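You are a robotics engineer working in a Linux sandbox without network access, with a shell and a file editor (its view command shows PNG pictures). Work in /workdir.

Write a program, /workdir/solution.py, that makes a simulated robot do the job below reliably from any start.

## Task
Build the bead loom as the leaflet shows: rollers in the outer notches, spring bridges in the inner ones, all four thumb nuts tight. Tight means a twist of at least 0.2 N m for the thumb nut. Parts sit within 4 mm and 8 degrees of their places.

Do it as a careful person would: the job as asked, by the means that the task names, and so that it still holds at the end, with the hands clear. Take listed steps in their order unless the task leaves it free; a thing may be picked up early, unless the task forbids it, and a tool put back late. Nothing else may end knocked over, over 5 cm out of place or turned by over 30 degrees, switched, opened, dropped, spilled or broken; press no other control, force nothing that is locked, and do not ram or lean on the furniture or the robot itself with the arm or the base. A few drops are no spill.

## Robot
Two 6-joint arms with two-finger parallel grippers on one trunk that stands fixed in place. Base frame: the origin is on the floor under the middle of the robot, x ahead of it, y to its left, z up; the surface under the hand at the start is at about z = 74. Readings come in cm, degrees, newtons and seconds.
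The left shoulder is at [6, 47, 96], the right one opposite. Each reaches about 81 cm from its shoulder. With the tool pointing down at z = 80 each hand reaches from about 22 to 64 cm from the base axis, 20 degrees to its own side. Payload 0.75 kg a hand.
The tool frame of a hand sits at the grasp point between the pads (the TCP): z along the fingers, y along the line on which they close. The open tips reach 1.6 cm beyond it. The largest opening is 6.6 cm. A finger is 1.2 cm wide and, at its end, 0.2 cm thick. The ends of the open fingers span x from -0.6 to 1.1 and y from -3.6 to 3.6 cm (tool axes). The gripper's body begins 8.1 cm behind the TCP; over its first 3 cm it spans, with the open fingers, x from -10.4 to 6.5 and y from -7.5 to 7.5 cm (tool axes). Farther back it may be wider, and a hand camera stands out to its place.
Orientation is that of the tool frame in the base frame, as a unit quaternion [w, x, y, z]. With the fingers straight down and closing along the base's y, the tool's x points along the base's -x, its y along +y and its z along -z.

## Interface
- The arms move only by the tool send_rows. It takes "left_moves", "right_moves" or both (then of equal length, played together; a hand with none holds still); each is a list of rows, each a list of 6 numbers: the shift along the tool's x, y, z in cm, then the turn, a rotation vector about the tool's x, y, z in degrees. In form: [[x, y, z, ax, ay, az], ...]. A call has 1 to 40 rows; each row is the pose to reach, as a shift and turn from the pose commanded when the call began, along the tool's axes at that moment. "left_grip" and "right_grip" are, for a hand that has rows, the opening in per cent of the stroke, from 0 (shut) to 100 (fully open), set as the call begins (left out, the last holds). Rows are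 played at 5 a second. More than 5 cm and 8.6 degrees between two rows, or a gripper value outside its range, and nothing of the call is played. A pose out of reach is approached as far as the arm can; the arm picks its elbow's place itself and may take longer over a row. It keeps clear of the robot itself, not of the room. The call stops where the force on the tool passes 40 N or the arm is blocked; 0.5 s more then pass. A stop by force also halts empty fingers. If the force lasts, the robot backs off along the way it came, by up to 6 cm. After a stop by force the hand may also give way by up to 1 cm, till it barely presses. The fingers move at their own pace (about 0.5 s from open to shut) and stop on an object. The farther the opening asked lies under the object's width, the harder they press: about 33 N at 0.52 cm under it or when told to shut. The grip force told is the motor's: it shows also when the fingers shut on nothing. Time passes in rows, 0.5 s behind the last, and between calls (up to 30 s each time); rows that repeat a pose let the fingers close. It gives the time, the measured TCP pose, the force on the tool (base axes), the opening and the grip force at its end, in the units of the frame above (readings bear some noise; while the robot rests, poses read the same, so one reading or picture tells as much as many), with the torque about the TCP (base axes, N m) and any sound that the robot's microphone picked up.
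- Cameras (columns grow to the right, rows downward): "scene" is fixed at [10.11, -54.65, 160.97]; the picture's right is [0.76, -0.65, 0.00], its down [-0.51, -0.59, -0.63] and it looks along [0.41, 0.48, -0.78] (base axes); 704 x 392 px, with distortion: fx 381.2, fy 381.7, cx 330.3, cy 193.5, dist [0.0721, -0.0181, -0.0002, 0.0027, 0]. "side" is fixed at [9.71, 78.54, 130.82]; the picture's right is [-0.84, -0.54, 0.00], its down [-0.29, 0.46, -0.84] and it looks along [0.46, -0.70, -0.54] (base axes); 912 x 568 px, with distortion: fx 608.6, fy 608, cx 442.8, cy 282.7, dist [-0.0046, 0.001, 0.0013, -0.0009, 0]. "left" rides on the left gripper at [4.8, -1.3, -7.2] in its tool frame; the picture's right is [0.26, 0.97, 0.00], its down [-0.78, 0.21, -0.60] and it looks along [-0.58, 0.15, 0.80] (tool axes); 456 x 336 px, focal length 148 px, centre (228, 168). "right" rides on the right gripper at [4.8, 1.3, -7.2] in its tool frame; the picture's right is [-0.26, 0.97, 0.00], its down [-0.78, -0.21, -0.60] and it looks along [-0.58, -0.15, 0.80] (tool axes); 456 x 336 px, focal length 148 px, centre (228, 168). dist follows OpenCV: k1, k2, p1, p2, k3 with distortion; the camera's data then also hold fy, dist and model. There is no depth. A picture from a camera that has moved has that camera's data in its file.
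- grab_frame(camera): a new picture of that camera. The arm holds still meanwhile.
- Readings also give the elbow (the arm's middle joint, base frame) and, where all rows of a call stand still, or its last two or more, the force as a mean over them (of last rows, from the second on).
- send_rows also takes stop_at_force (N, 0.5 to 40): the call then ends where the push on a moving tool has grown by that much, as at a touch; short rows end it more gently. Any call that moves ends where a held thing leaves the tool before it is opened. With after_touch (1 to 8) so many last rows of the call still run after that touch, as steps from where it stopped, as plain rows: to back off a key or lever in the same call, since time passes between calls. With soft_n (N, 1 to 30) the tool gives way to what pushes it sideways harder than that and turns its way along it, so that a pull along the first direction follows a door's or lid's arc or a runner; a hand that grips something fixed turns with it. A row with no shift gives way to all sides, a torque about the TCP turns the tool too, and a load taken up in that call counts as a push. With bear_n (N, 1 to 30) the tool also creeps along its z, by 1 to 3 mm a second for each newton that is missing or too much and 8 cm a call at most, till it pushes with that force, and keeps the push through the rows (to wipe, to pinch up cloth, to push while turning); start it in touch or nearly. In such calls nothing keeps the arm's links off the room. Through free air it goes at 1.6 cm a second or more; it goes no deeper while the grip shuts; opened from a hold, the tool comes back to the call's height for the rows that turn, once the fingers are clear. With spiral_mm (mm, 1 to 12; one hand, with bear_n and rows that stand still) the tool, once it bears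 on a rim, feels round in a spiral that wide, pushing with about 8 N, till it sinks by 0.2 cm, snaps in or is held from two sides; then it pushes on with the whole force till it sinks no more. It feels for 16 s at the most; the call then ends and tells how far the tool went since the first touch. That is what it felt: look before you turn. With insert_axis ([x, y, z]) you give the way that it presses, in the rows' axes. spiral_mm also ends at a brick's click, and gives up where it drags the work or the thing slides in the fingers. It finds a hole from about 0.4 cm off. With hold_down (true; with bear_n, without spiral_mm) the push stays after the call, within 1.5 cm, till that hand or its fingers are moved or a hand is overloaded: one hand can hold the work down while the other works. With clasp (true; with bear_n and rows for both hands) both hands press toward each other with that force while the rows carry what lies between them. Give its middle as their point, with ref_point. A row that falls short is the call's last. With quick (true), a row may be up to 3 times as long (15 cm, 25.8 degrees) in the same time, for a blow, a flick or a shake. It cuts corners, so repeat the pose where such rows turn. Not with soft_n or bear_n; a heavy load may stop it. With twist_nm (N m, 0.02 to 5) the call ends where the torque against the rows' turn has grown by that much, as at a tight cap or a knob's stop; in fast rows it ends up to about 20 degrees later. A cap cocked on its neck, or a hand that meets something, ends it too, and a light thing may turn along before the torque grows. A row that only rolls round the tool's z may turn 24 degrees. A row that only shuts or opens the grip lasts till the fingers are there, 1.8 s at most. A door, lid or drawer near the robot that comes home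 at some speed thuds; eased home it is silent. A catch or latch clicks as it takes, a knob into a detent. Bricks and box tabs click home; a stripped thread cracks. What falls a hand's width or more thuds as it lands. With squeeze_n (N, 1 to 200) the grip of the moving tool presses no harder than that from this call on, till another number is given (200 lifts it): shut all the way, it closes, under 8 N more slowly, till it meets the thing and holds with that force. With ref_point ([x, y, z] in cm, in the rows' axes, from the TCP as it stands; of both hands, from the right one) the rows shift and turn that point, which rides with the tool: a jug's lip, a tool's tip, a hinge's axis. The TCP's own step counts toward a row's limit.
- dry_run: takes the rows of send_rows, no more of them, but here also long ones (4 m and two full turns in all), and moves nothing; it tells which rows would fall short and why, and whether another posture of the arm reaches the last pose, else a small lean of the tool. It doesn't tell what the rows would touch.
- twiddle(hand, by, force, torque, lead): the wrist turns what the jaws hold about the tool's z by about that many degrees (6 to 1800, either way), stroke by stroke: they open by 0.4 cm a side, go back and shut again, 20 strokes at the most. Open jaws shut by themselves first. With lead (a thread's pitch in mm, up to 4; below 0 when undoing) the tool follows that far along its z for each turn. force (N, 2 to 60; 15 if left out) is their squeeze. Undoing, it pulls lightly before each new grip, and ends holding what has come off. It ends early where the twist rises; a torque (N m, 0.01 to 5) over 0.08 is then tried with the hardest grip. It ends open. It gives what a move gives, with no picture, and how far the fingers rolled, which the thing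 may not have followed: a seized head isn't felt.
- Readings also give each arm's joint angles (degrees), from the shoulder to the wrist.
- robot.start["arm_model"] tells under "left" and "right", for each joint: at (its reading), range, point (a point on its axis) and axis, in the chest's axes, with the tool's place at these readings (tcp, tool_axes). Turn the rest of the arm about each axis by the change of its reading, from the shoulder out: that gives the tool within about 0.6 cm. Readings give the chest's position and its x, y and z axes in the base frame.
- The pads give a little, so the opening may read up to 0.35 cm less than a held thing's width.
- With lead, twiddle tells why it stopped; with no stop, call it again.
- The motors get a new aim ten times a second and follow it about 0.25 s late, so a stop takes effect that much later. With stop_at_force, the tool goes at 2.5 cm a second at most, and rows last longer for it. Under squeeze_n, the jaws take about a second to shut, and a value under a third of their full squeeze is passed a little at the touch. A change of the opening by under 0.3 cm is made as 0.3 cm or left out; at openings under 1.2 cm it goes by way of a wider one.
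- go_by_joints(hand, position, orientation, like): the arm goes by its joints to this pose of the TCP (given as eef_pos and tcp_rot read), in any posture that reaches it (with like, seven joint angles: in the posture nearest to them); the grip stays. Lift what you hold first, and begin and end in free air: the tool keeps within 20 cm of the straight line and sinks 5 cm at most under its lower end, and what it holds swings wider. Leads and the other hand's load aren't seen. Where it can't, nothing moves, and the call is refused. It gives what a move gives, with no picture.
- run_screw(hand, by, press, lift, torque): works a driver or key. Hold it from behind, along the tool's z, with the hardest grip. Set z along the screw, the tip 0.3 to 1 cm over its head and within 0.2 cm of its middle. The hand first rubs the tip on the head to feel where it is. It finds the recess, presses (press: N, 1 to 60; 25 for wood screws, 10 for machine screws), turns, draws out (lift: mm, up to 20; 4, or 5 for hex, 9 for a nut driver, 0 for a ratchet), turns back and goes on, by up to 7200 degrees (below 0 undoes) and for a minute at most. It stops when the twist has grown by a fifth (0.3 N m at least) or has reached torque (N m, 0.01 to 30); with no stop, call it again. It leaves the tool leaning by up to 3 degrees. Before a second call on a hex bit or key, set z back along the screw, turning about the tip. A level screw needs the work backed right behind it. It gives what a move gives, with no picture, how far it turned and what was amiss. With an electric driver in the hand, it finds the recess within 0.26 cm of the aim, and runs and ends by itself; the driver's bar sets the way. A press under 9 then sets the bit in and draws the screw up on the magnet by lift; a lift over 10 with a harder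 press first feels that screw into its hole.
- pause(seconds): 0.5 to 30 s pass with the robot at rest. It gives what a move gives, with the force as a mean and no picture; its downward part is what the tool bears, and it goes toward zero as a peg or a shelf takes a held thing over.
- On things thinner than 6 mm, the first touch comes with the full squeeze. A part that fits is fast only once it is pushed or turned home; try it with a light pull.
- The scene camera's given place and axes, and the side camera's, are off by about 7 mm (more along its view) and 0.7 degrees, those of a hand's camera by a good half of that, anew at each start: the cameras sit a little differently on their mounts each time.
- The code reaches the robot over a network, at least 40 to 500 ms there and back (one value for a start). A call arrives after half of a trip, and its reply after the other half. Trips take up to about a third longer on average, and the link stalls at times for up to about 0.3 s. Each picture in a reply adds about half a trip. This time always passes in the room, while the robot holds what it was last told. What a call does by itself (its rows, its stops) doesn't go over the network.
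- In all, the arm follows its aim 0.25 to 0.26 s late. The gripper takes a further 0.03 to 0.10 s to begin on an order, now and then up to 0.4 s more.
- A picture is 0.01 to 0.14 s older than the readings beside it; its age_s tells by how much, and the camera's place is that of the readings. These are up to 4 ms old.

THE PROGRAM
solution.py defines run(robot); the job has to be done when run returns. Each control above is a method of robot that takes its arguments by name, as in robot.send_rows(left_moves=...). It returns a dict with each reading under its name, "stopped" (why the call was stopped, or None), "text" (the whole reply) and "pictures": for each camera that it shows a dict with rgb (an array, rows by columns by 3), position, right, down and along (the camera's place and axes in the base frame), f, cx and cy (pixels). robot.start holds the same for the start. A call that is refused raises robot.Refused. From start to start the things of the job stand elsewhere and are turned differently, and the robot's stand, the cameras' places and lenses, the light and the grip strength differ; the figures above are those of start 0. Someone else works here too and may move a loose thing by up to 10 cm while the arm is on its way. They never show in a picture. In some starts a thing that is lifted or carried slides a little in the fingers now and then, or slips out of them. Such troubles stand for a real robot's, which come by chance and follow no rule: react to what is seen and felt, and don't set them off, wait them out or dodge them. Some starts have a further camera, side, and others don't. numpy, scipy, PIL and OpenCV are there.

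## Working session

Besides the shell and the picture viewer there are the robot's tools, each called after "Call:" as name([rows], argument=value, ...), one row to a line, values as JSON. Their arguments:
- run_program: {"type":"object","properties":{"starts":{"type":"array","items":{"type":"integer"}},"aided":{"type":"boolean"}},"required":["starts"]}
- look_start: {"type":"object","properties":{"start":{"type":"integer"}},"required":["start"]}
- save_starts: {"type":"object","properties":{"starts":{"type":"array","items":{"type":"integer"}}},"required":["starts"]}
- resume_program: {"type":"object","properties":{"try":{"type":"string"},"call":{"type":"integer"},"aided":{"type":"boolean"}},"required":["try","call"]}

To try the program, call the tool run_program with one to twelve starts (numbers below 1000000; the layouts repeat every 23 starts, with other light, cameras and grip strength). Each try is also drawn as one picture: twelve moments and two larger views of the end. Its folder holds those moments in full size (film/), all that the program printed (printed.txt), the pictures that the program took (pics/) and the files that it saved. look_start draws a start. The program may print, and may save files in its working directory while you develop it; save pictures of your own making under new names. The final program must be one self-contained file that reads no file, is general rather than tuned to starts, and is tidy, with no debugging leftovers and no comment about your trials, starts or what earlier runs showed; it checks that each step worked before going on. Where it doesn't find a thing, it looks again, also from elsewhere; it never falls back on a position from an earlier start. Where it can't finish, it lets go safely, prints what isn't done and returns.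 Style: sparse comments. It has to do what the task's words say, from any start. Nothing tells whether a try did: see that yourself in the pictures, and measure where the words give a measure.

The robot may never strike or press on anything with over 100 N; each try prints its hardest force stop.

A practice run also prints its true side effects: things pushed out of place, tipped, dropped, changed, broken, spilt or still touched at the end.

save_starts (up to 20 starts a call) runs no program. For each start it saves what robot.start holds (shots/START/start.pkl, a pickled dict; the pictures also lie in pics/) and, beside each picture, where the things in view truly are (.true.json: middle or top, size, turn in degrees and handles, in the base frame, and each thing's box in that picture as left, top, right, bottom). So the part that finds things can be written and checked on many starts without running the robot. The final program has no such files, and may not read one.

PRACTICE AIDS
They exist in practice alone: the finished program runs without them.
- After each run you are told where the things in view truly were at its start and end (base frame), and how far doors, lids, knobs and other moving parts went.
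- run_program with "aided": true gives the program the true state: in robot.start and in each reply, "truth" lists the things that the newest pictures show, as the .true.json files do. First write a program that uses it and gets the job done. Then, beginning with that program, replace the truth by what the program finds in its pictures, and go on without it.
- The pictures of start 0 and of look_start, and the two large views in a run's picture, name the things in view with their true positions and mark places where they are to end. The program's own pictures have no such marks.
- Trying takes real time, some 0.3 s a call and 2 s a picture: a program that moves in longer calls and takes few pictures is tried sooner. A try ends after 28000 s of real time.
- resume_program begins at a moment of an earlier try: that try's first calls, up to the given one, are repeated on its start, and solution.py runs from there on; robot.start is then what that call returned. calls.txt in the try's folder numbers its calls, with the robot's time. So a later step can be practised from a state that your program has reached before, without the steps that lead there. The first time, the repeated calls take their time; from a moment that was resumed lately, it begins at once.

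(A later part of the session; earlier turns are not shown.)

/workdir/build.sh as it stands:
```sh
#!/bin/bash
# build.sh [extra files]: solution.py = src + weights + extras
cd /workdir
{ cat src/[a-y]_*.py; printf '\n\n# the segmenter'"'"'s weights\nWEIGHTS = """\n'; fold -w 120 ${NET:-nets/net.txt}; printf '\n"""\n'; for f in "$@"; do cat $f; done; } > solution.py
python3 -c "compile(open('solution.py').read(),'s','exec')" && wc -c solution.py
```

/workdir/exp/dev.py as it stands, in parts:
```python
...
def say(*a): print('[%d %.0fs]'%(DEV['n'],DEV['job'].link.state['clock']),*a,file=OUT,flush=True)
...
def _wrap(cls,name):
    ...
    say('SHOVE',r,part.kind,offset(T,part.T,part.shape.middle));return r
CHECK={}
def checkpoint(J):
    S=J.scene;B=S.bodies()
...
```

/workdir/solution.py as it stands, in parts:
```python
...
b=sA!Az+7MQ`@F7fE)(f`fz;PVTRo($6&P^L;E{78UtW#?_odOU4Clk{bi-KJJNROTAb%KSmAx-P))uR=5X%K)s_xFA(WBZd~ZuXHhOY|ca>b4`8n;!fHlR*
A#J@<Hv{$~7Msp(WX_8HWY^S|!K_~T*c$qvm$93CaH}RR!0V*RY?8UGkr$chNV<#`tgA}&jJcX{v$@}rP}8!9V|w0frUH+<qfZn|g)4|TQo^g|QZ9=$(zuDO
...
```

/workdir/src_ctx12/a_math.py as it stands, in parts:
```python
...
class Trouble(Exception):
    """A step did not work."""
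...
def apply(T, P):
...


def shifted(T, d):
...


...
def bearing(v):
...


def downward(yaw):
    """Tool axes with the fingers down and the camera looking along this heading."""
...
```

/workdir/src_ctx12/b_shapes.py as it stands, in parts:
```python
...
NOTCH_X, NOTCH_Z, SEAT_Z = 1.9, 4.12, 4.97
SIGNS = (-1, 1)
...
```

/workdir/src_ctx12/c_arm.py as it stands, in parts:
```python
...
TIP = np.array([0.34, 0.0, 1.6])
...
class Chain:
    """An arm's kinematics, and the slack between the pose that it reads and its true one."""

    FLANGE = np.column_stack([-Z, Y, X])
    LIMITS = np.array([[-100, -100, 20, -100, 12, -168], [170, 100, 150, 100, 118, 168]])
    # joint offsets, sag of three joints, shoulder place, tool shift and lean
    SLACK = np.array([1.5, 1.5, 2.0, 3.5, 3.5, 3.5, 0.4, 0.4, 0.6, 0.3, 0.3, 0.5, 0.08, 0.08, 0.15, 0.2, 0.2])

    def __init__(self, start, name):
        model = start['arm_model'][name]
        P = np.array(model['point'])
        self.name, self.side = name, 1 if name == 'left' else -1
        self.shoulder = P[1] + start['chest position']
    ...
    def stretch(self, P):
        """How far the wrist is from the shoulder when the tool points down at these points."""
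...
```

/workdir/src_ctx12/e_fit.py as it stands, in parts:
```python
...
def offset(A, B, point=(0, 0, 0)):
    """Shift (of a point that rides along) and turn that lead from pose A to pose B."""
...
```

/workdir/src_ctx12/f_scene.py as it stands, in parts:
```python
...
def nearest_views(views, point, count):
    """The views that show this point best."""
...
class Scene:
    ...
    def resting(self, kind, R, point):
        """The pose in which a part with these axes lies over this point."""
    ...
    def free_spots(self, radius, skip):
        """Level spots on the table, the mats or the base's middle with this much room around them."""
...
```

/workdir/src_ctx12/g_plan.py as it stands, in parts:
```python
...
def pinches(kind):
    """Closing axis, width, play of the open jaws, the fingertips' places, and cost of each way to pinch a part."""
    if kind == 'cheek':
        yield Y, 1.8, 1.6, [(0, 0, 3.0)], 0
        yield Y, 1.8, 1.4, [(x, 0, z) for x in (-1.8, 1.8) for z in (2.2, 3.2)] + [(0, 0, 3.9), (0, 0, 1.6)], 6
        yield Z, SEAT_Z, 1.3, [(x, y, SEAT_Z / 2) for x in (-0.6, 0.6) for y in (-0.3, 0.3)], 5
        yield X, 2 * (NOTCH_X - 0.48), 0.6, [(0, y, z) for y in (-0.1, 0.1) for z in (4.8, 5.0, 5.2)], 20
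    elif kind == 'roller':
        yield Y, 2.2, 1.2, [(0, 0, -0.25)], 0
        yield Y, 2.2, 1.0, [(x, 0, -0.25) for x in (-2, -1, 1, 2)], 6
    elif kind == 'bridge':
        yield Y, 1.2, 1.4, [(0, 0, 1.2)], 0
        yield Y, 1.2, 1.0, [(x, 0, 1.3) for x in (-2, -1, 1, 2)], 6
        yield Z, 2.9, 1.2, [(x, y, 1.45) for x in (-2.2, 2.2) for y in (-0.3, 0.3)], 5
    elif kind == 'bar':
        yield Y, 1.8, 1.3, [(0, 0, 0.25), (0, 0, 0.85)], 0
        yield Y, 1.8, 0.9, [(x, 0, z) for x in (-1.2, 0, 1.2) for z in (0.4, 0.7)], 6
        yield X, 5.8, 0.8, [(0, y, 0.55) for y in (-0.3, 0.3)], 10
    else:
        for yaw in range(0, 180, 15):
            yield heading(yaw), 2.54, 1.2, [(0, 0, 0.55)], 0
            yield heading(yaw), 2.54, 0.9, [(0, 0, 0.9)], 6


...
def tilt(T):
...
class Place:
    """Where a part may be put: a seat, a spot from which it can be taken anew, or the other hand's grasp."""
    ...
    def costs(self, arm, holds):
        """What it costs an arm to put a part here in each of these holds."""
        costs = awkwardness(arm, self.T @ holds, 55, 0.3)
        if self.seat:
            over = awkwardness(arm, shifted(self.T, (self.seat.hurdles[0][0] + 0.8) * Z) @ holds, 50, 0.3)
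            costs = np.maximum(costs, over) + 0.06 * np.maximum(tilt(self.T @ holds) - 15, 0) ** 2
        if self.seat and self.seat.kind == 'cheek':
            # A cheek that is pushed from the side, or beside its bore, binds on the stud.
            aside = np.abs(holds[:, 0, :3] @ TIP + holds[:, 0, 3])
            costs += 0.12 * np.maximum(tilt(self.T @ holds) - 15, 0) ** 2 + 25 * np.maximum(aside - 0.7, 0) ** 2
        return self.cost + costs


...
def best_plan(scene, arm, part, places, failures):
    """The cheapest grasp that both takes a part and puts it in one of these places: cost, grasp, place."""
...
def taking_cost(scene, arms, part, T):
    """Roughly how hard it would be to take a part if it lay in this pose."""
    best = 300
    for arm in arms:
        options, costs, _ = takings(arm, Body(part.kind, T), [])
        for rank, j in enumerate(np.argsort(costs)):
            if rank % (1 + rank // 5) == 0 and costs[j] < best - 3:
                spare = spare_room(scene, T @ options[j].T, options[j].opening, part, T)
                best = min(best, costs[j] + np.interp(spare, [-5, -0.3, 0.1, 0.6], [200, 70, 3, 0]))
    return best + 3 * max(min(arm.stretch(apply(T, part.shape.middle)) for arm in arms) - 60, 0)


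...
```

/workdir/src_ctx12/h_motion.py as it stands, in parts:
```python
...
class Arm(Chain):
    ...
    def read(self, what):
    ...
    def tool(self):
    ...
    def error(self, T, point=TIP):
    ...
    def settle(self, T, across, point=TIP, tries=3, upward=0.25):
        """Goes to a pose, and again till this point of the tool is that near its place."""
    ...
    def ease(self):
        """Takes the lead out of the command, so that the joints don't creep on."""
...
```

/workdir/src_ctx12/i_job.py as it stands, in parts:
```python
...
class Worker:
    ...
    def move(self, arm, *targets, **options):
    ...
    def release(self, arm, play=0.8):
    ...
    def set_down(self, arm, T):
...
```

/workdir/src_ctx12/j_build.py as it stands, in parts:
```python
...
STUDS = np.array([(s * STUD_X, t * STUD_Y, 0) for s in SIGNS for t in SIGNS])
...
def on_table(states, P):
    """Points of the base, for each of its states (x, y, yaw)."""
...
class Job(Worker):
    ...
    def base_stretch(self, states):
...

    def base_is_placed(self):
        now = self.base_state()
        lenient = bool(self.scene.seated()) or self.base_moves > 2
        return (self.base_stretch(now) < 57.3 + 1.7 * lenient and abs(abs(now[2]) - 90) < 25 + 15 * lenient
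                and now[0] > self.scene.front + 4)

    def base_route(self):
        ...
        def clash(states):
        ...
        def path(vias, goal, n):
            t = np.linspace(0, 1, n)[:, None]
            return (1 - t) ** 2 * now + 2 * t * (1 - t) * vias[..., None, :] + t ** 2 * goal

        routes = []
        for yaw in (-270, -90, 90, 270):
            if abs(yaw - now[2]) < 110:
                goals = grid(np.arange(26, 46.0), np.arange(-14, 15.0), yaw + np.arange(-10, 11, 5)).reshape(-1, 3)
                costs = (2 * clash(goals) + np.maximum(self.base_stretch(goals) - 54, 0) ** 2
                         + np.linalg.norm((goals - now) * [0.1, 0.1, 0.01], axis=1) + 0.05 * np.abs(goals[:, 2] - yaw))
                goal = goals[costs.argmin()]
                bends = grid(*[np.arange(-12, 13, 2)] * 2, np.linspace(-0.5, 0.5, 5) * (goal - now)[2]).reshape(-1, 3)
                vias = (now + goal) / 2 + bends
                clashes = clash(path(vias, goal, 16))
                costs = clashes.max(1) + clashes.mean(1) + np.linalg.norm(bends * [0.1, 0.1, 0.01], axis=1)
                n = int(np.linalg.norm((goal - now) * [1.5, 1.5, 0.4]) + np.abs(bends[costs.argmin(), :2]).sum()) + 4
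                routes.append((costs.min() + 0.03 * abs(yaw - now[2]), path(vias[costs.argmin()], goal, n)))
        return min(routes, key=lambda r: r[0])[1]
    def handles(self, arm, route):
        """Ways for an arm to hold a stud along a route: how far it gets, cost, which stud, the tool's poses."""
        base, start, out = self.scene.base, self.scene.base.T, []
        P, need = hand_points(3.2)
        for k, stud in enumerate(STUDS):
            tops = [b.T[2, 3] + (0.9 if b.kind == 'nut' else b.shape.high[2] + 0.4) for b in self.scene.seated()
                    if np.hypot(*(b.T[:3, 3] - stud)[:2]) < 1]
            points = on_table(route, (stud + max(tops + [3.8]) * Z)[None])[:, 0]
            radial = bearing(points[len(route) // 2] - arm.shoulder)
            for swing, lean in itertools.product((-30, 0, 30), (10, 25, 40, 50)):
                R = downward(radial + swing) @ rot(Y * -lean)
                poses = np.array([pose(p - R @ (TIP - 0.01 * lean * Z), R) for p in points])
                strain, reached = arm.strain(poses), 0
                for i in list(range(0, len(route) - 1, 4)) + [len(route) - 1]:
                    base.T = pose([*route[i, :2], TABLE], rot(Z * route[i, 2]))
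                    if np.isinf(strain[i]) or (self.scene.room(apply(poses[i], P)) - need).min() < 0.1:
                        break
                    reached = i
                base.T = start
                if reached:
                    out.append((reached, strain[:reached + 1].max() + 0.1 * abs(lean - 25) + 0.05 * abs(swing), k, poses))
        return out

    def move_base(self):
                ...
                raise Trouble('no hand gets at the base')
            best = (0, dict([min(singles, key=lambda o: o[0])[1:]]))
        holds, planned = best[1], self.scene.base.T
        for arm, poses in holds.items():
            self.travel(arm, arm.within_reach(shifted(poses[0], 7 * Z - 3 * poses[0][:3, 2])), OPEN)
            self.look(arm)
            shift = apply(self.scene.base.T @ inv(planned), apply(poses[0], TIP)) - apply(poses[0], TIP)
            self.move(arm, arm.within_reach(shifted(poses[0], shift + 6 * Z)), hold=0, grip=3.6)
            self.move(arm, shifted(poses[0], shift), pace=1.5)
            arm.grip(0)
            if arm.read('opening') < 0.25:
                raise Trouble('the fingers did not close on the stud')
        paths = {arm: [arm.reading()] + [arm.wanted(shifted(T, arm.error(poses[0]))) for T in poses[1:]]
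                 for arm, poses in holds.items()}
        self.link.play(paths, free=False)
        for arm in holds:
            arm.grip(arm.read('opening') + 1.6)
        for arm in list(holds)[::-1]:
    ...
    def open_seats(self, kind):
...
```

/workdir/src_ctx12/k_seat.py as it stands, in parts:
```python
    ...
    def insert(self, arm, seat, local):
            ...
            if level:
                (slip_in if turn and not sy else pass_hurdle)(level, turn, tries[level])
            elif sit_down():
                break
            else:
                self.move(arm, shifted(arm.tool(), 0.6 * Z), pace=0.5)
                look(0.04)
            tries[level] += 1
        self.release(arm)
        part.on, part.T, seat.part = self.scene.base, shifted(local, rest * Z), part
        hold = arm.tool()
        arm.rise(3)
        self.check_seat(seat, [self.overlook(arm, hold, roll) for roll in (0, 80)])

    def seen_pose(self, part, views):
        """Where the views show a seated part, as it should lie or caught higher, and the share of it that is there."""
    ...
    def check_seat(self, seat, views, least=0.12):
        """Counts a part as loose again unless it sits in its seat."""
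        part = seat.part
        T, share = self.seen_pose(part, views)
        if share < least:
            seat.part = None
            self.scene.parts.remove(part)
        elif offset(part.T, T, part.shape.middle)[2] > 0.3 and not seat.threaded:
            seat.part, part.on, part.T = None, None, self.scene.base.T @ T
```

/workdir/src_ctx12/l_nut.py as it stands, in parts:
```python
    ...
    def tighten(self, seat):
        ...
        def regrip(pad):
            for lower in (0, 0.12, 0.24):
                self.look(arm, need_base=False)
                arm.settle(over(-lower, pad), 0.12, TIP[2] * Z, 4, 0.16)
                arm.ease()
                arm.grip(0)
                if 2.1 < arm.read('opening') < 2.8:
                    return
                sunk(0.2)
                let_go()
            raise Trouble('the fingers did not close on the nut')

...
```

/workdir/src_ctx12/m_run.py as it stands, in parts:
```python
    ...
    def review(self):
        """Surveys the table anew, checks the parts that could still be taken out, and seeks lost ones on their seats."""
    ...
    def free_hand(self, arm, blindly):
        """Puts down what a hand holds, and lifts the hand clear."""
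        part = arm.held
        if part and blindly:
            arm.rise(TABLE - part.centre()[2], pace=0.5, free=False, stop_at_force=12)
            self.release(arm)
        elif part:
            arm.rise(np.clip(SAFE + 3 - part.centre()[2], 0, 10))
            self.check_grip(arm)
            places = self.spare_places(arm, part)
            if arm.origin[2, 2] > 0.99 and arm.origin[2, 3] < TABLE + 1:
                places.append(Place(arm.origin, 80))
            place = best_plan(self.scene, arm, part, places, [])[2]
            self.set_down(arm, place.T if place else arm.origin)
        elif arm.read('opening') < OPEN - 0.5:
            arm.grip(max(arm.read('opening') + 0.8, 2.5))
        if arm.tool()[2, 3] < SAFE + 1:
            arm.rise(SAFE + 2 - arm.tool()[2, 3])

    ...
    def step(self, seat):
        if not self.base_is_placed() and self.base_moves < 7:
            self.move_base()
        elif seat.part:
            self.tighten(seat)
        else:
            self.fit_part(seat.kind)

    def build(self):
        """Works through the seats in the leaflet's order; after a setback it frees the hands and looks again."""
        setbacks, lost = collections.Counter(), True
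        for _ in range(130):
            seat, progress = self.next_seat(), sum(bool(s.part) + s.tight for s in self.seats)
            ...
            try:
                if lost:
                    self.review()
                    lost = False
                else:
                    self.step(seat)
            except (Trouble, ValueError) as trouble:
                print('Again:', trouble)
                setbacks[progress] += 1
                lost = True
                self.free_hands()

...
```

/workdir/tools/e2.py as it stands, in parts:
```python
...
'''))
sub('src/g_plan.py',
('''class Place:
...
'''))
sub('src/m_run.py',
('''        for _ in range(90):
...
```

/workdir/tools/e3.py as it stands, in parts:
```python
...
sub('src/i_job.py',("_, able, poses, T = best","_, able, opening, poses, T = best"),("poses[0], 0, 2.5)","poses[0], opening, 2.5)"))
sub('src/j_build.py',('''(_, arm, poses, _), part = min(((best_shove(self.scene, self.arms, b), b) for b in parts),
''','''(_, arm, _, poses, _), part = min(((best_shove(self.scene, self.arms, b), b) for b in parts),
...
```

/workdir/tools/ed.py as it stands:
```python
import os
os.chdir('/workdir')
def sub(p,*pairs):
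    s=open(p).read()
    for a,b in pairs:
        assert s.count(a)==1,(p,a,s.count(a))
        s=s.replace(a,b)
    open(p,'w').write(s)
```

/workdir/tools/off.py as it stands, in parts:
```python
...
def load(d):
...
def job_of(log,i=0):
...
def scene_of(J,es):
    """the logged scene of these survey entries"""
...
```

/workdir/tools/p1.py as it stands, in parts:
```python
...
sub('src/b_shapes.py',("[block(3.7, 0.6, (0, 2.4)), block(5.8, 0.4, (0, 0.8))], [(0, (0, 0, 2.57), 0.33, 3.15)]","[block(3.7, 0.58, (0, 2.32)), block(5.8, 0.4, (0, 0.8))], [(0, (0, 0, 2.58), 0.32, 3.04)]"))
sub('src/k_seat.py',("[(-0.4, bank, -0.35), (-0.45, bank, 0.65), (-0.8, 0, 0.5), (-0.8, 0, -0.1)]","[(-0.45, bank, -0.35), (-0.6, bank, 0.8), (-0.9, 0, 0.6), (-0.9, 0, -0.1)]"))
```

```bash
cd /workdir/tools; cat > e13a.py <<'E'
from ed import *
sub('src/c_arm.py',("[170, 100, 150, 100, 118, 168]","[170, -8.5, 150, 100, 118, 168]"))
sub('src/g_plan.py',
("""        yield X, 2 * (NOTCH_X - 0.48), 0.6, [(0, y, z) for y in (-0.1, 0.1) for z in (4.8, 5.0, 5.2)], 20
""","""        notches = [(0, s * y, z) for s in SIGNS for y, z in ((0.1, 4.8), (0.1, 5.05), (0.25, 5.15), (0.4, 5.25))]
        yield X, 2 * (NOTCH_X - 0.48), 0.6, notches, 20
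"""),
("""        for rank, j in enumerate(np.argsort(costs)):
            if rank % (1 + rank // 5) == 0 and costs[j] < best - 3:
""","""        for j in np.argsort(costs)[np.unique((np.linspace(0, 0.99, 25) ** 2 * len(costs)).astype(int))[:len(costs)]]:
            if costs[j] < best - 3:
"""),
("25 * np.maximum(aside","60 * np.maximum(aside"))
sub('src/j_build.py',
("""    def base_is_placed(self):""","""    def base_cost(self, states):
        \"\"\"How hard the studs are to reach: for any arm, and for the arm on their side.\"\"\"
        P = on_table(states, STUDS + 12 * Z)
        own = np.max([np.sort(arm.stretch(P))[..., 1] for arm in self.arms], 0)
        return np.maximum(self.base_stretch(states) - 54, 0) ** 2 + 2 * np.maximum(own - 55, 0)

    def base_is_placed(self):"""),
("""2 * clash(goals) + np.maximum(self.base_stretch(goals) - 54, 0) ** 2
                         + np.linalg.norm((goals - now) * [0.1, 0.1, 0.01], axis=1) + 0.05 * np.abs(goals[:, 2] - yaw))""",
"""2 * clash(goals) + self.base_cost(goals) + 0.05 * np.abs(goals[:, 2] - yaw)
                         + np.linalg.norm((goals - now) * [0.1, 0.1, 0.01], axis=1))"""))
sub('src/k_seat.py',
("""        self.release(arm)
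        part.on""","""        arm.ease()
        self.release(arm)
        part.on"""),
("""        if share < least:""","""        error = offset(part.T, T, part.shape.middle)
        if share < least:"""),
("offset(part.T, T, part.shape.middle)[2] > 0.3 and not seat.threaded","error[2] > 0.3 and not seat.threaded or part.kind == 'bar' and abs(error[5]) > 4.5"))
sub('src/m_run.py',
("""            place = best_plan(self.scene, arm, part, places, [])[2]
            self.set_down(arm, place.T if place else arm.origin)
""","""            for spot in self.scene.free_spots(part.shape.radius + 1, part)[::3]:
                as_held = downward(bearing(spot - arm.shoulder)) @ part.T[:3, :3]
                places.append(Place(self.scene.resting(part.kind, as_held, spot), 400 + 2 * abs(spot[0] - 48)))
            place = best_plan(self.scene, arm, part, places, [])[2]
            if not place:
                raise Trouble(f'there is nowhere to put the {part.kind}')
            self.set_down(arm, place.T)
"""),("self.base_moves < 7","self.base_moves < 10"))
E
python3 e13a.py; python3 t_pl.py 035_start146 3 71,-31;  python3 t_pl.py 022_start123 1 71,-31; python3 t_pl.py 018_start100 1 71,-31; python3 t_pl.py 035_start145 3 76,22;  python3 t_pl.py 018_start99 2 76,22; grep -A8 "^\[53[0-9].*take" ../runs/035_start145/dev.txt | cut -c1-170; grep "take.*cheek\|SHOVE\|HANDOVER\|set_down\|TROUBLE" ../runs/018_start99/dev.txt | cut -c1-150 | head -20
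```

```text
cheek [ 71.53 -31.7   74.84] [75.27 59.   58.33] {'cheek': 4224, 'roller': 1350, 'bridge': 2496, 'bar': 3132, 'nut': 4104}
left inf cpu 0.007177132999999891
right 168.39641087664643 cpu 1.1833040649999997
 w 2.84 gc 20.472963553332065 tilt 39.88217574803936 bank -0.007194502964468384 tip [0.   0.36 5.28] spare -0.06552096174800434 20.54522194528846 [ 18. -13.  34. -34.  39.  53.]
 place [42.  6. 91.] [-0.    0.91  0.42] None <lib.Grasp object at 0x7f7fc8cfbbd0> 0
cheek [ 71.52 -31.67  74.85] [75.55 59.03 58.77] {'cheek': 4224, 'roller': 1350, 'bridge': 2496, 'bar': 3132, 'nut': 4104}
left inf cpu 0.006932952999999742
right 167.98115987743194 cpu 1.2466651889999998
 w 2.84 gc 20.472963553332065 tilt 39.73954505812623 bank 1.9536865715095657e-05 tip [0.   0.36 5.28] spare -0.06552096174799013 20.545221945286954 [ 18. -13.  34. -33.  38.  53.]
 place [42.  6. 91.] [-0.    0.91  0.42] None <lib.Grasp object at 0x7f85aaa1fb60> 0
cheek [ 71.6  -31.7   74.75] [75.81 59.21 58.63] {'cheek': 4224, 'roller': 1350, 'bridge': 2496, 'bar': 3132, 'nut': 4104}
left inf cpu 0.011015974000000206
right 168.34744073043345 cpu 1.211380396
 w 2.84 gc 20.472963553332065 tilt 39.42809255582957 bank 9.02117575042223e-05 tip [0.   0.36 5.28] spare -0.06552096174799013 20.545221945286954 [ 18. -13.  34. -32.  39.  52.]
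 place [42.  6. 91.] [-0.    0.91  0.42] None <lib.Grasp object at 0x7fc4a93dbbd0> 0
cheek [76.33 22.52 76.65] [  0.34   0.18 -67.67] {'cheek': 4224, 'roller': 1350, 'bridge': 2496, 'bar': 3132, 'nut': 4104}
left 134.10498042712538 cpu 0.26877574400000004
 w 1.8 gc 30 tilt 45.427995120576554 bank 0.31585416234308633 tip [-1.8  0.   3.2] spare 0.3133054111885225 1.7201675328688648 [-15. -10.  28. -25.  31.  61.]
 place [44.5 41.  74. ] [0. 0. 1.] None None 51.94291474612055
right inf cpu 0.0053065520000004085
cheek [76.5  22.63 76.64] [  0.87  -0.02 -66.98] {'cheek': 4224, 'roller': 1350, 'bridge': 2496, 'bar': 3132, 'nut': 4104}
left 134.09389675629612 cpu 0.27005557300000005
 w 1.8 gc 30 tilt 45.63196787648669 bank 0.32462193929946653 tip [-1.8  0.   3.2] spare 0.3133054111885084 1.7201675328689494 [-15. -10.  28. -24.  30.  60.]
 place [47.  33.5 74. ] [0. 0. 1.] None None 52.128142760718475
right inf cpu 0.008383973000000378
[535 998s] take left cheek tilt 63 cost 30 w 1.8 q [-15.  -9.  36. -86.  16. 108.]
[544 1008s]   held [-0.15  0.04 -0.38 -1.18  1.19  0.42] support [31. 40.] fill 0.47 open 1.7
[544 1008s] HANDOVER [36. -6. 91.] q [-56. -40.  44. -15.  65.  37.] [ 33. -65. 105.  78.  45.  64.] gap 0.8
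[559 1038s]   held [-0.04 -0.05  0.12 -0.17  0.59  0.29] support [180. 225.] fill 0.97 open 1.67
[561 1046s]     misfit [ 1.11  0.34  9.33  2.42 -2.21 -4.03] F [-5.3, -6.4, 0.6]
[565 1052s]     misfit [0.02 0.13 7.06 0.42 0.07 0.01] F [0.9, 1.1, 2.9]
[567 1056s]     misfit [-0.07  0.13  0.07 -0.09 -0.19 -0.24] F [-1.6, -2.4, 4.1]
[568 1058s]     misfit [-0.07  0.19  0.1  -0.19 -0.27 -0.16] F [-1.3, -1.3, 1.3]
[569 1058s]     misfit [-0.05  0.13  0.13 -0.   -0.21 -0.34] F [-1.3, -1.3, 1.3]
[167 408s] take right cheek tilt 9 cost 0 w 1.8 q [ 11. -22.  38.   8.  68. -54.]
[198 467s] take left cheek tilt 24 cost 12 w 1.8 q [-28. -14.  26. -14.  58.  65.]
[229 529s] take right cheek tilt 10 cost 17.907440328679446 w 4.97 q [ -3. -17.  32.  -0.  65. 126.]
[236 543s] HANDOVER [42. -6. 91.] q [ 31. -50.  85.  83.  51.   5.] [-48. -41.  49. -26.  59. 149.] gap 0.5
[250 578s] set_down [43.  33.5 74. ] [0. 0. 1.] tilt 30
[260 604s] take left cheek tilt 1 cost 0 w 1.8 q [-20. -52.  99.  -0.  43.  11.]
[281 647s] TROUBLE the base is not where it was
[282 651s] set_down [43.  33.5 74. ] [0. 0. 1.] tilt 18
[337 792s] take left cheek tilt 1 cost 0 w 1.8 q [-21. -52.  97.  -0.  46. -49.]
[343 808s] HANDOVER [42. -6. 91.] q [-53. -44.  63. -30.  27.  67.] [ 36. -64. 100.  66.  28.  64.] gap 0.2
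[383 904s] take left cheek tilt 46 cost 30 w 1.8 q [-14.  -8.  23. -26.  34.  63.]
[392 916s] HANDOVER [42. -6. 91.] q [-59. -41.  42.   5.  62.  34.] [ 35. -64. 103.  82.  29.  49.] gap 2.2
[397 933s] TROUBLE the other hand does not see the cheek
[399 939s] set_down [41.62 35.88 77.5 ] [-1.  0.  0.] tilt 30
[454 1080s] take left cheek tilt 1 cost 0 w 1.8 q [-20. -52.  97.  -1.  45.  40.]
[461 1096s] HANDOVER [36. -6. 91.] q [-57. -37.  41. -17.  62.  38.] [ 32. -63. 107.  85.  46.  57.] gap 0.6
[475 1130s] set_down [36.5   0.5  75.95] [0. 0. 1.] tilt 4
[488 1163s] take left cheek tilt 1 cost 0 w 1.8 q [-57. -27.  45.  -0.  71.  34.]
[543 1261s] TROUBLE no loose roller is in sight
```

```bash
cd /workdir/tools; cat > e13b.py <<'E'
from ed import *
sub('src/j_build.py',
("(TIP - 0.01 * lean * Z)","(TIP + [0.3, 0, -0.008 * lean])"),
("""            self.move(arm, shifted(poses[0], shift), pace=1.5)
""","""            arm.settle(shifted(poses[0], shift), 0.15)
"""))
sub('exp/dev.py',("CHECK={}\n","""@_wrap(Link,'play')
def _(old,s,paths,*a,**k):
    o=[x.read('opening') for x in paths]
    try: old(s,paths,*a,**k)
    finally:
        if len(paths)>1: say('DRAG',[len(p) for p in paths.values()],o,[(x.read('opening'),x.read('wrist_force'),round(float(tilt(x.tool())))) for x in paths])
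CHECK={}
"""))
E
python3 e13b.py; cat > t_baryaw.py <<'E'
from off import *
for r in ('035_start145','022_start116','018_start103','022_start136'):
    log=load('../runs/'+r);sv=[e for e in log if e.get('survey')];done=0
    for k in range(len(sv)//20):
        es=sv[20*k:20*k+20]
        if sum(b[0]=='bar' and b[2]=='seat' for b in es[-1]['bodies'])<3 or done>1: continue
        J=job_of(log);S=scene_of(J,es);done+=1;out=[]
        for s in J.seats:
            if s.part and s.kind=='bar':
                T,sh=J.seen_pose(s.part,nearest_views(S.views,apply(S.base.T,s.T[:3,3]),3));e=offset(s.part.T,T,s.part.shape.middle);out.append('z%.2f yaw %.1f sh %.2f'%(e[2],e[5],sh))
        print(r,es[0]['n'],out)
E
python3 t_baryaw.py
```

```text
035_start145 1013 ['z-0.01 yaw -0.4 sh 0.77', 'z-0.02 yaw -0.8 sh 0.63', 'z0.01 yaw -0.1 sh 0.55', 'z-0.00 yaw 3.2 sh 0.53']
035_start145 1070 ['z-0.03 yaw -0.2 sh 0.73', 'z-0.01 yaw -1.0 sh 0.64', 'z0.02 yaw -0.2 sh 0.59', 'z-0.00 yaw 3.3 sh 0.58']
018_start103 689 ['z-0.01 yaw 0.0 sh 0.61', 'z-0.02 yaw -0.9 sh 0.43', 'z0.02 yaw 0.5 sh 0.44']
018_start103 796 ['z0.01 yaw -0.0 sh 0.69', 'z-0.01 yaw -0.7 sh 0.37', 'z0.01 yaw 0.5 sh 0.58']
022_start136 849 ['z-0.00 yaw 0.9 sh 0.74', 'z0.03 yaw -0.7 sh 0.74', 'z-0.02 yaw -0.6 sh 0.48', 'z-0.00 yaw 0.0 sh 0.55']
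022_start136 910 ['z-0.01 yaw 0.7 sh 0.77', 'z0.03 yaw -0.4 sh 0.74', 'z-0.01 yaw -0.4 sh 0.20', 'z0.00 yaw 0.2 sh 0.34']
```

```bash
cd /workdir/tools; cat > e13c.py <<'E'
from ed import *
sub('src/m_run.py',
("setbacks, lost = ","setbacks, look_first = "),
("""                if lost:
                    self.review()
                    lost = False
                else:
                    self.step(seat)
""","""                if look_first:
                    self.review()
                    look_first = False
                else:
                    self.step(seat)
                    look_first = seat.kind == 'bar' and not self.open_seats('bar')
"""),("                lost = True","                look_first = True"))
E
python3 e13c.py; cd ..; ./build.sh exp/dev.py; df -h /workdir | tail -1
```

```text
309171 solution.py
/dev/vda        252G   11G   71G  14% /
```

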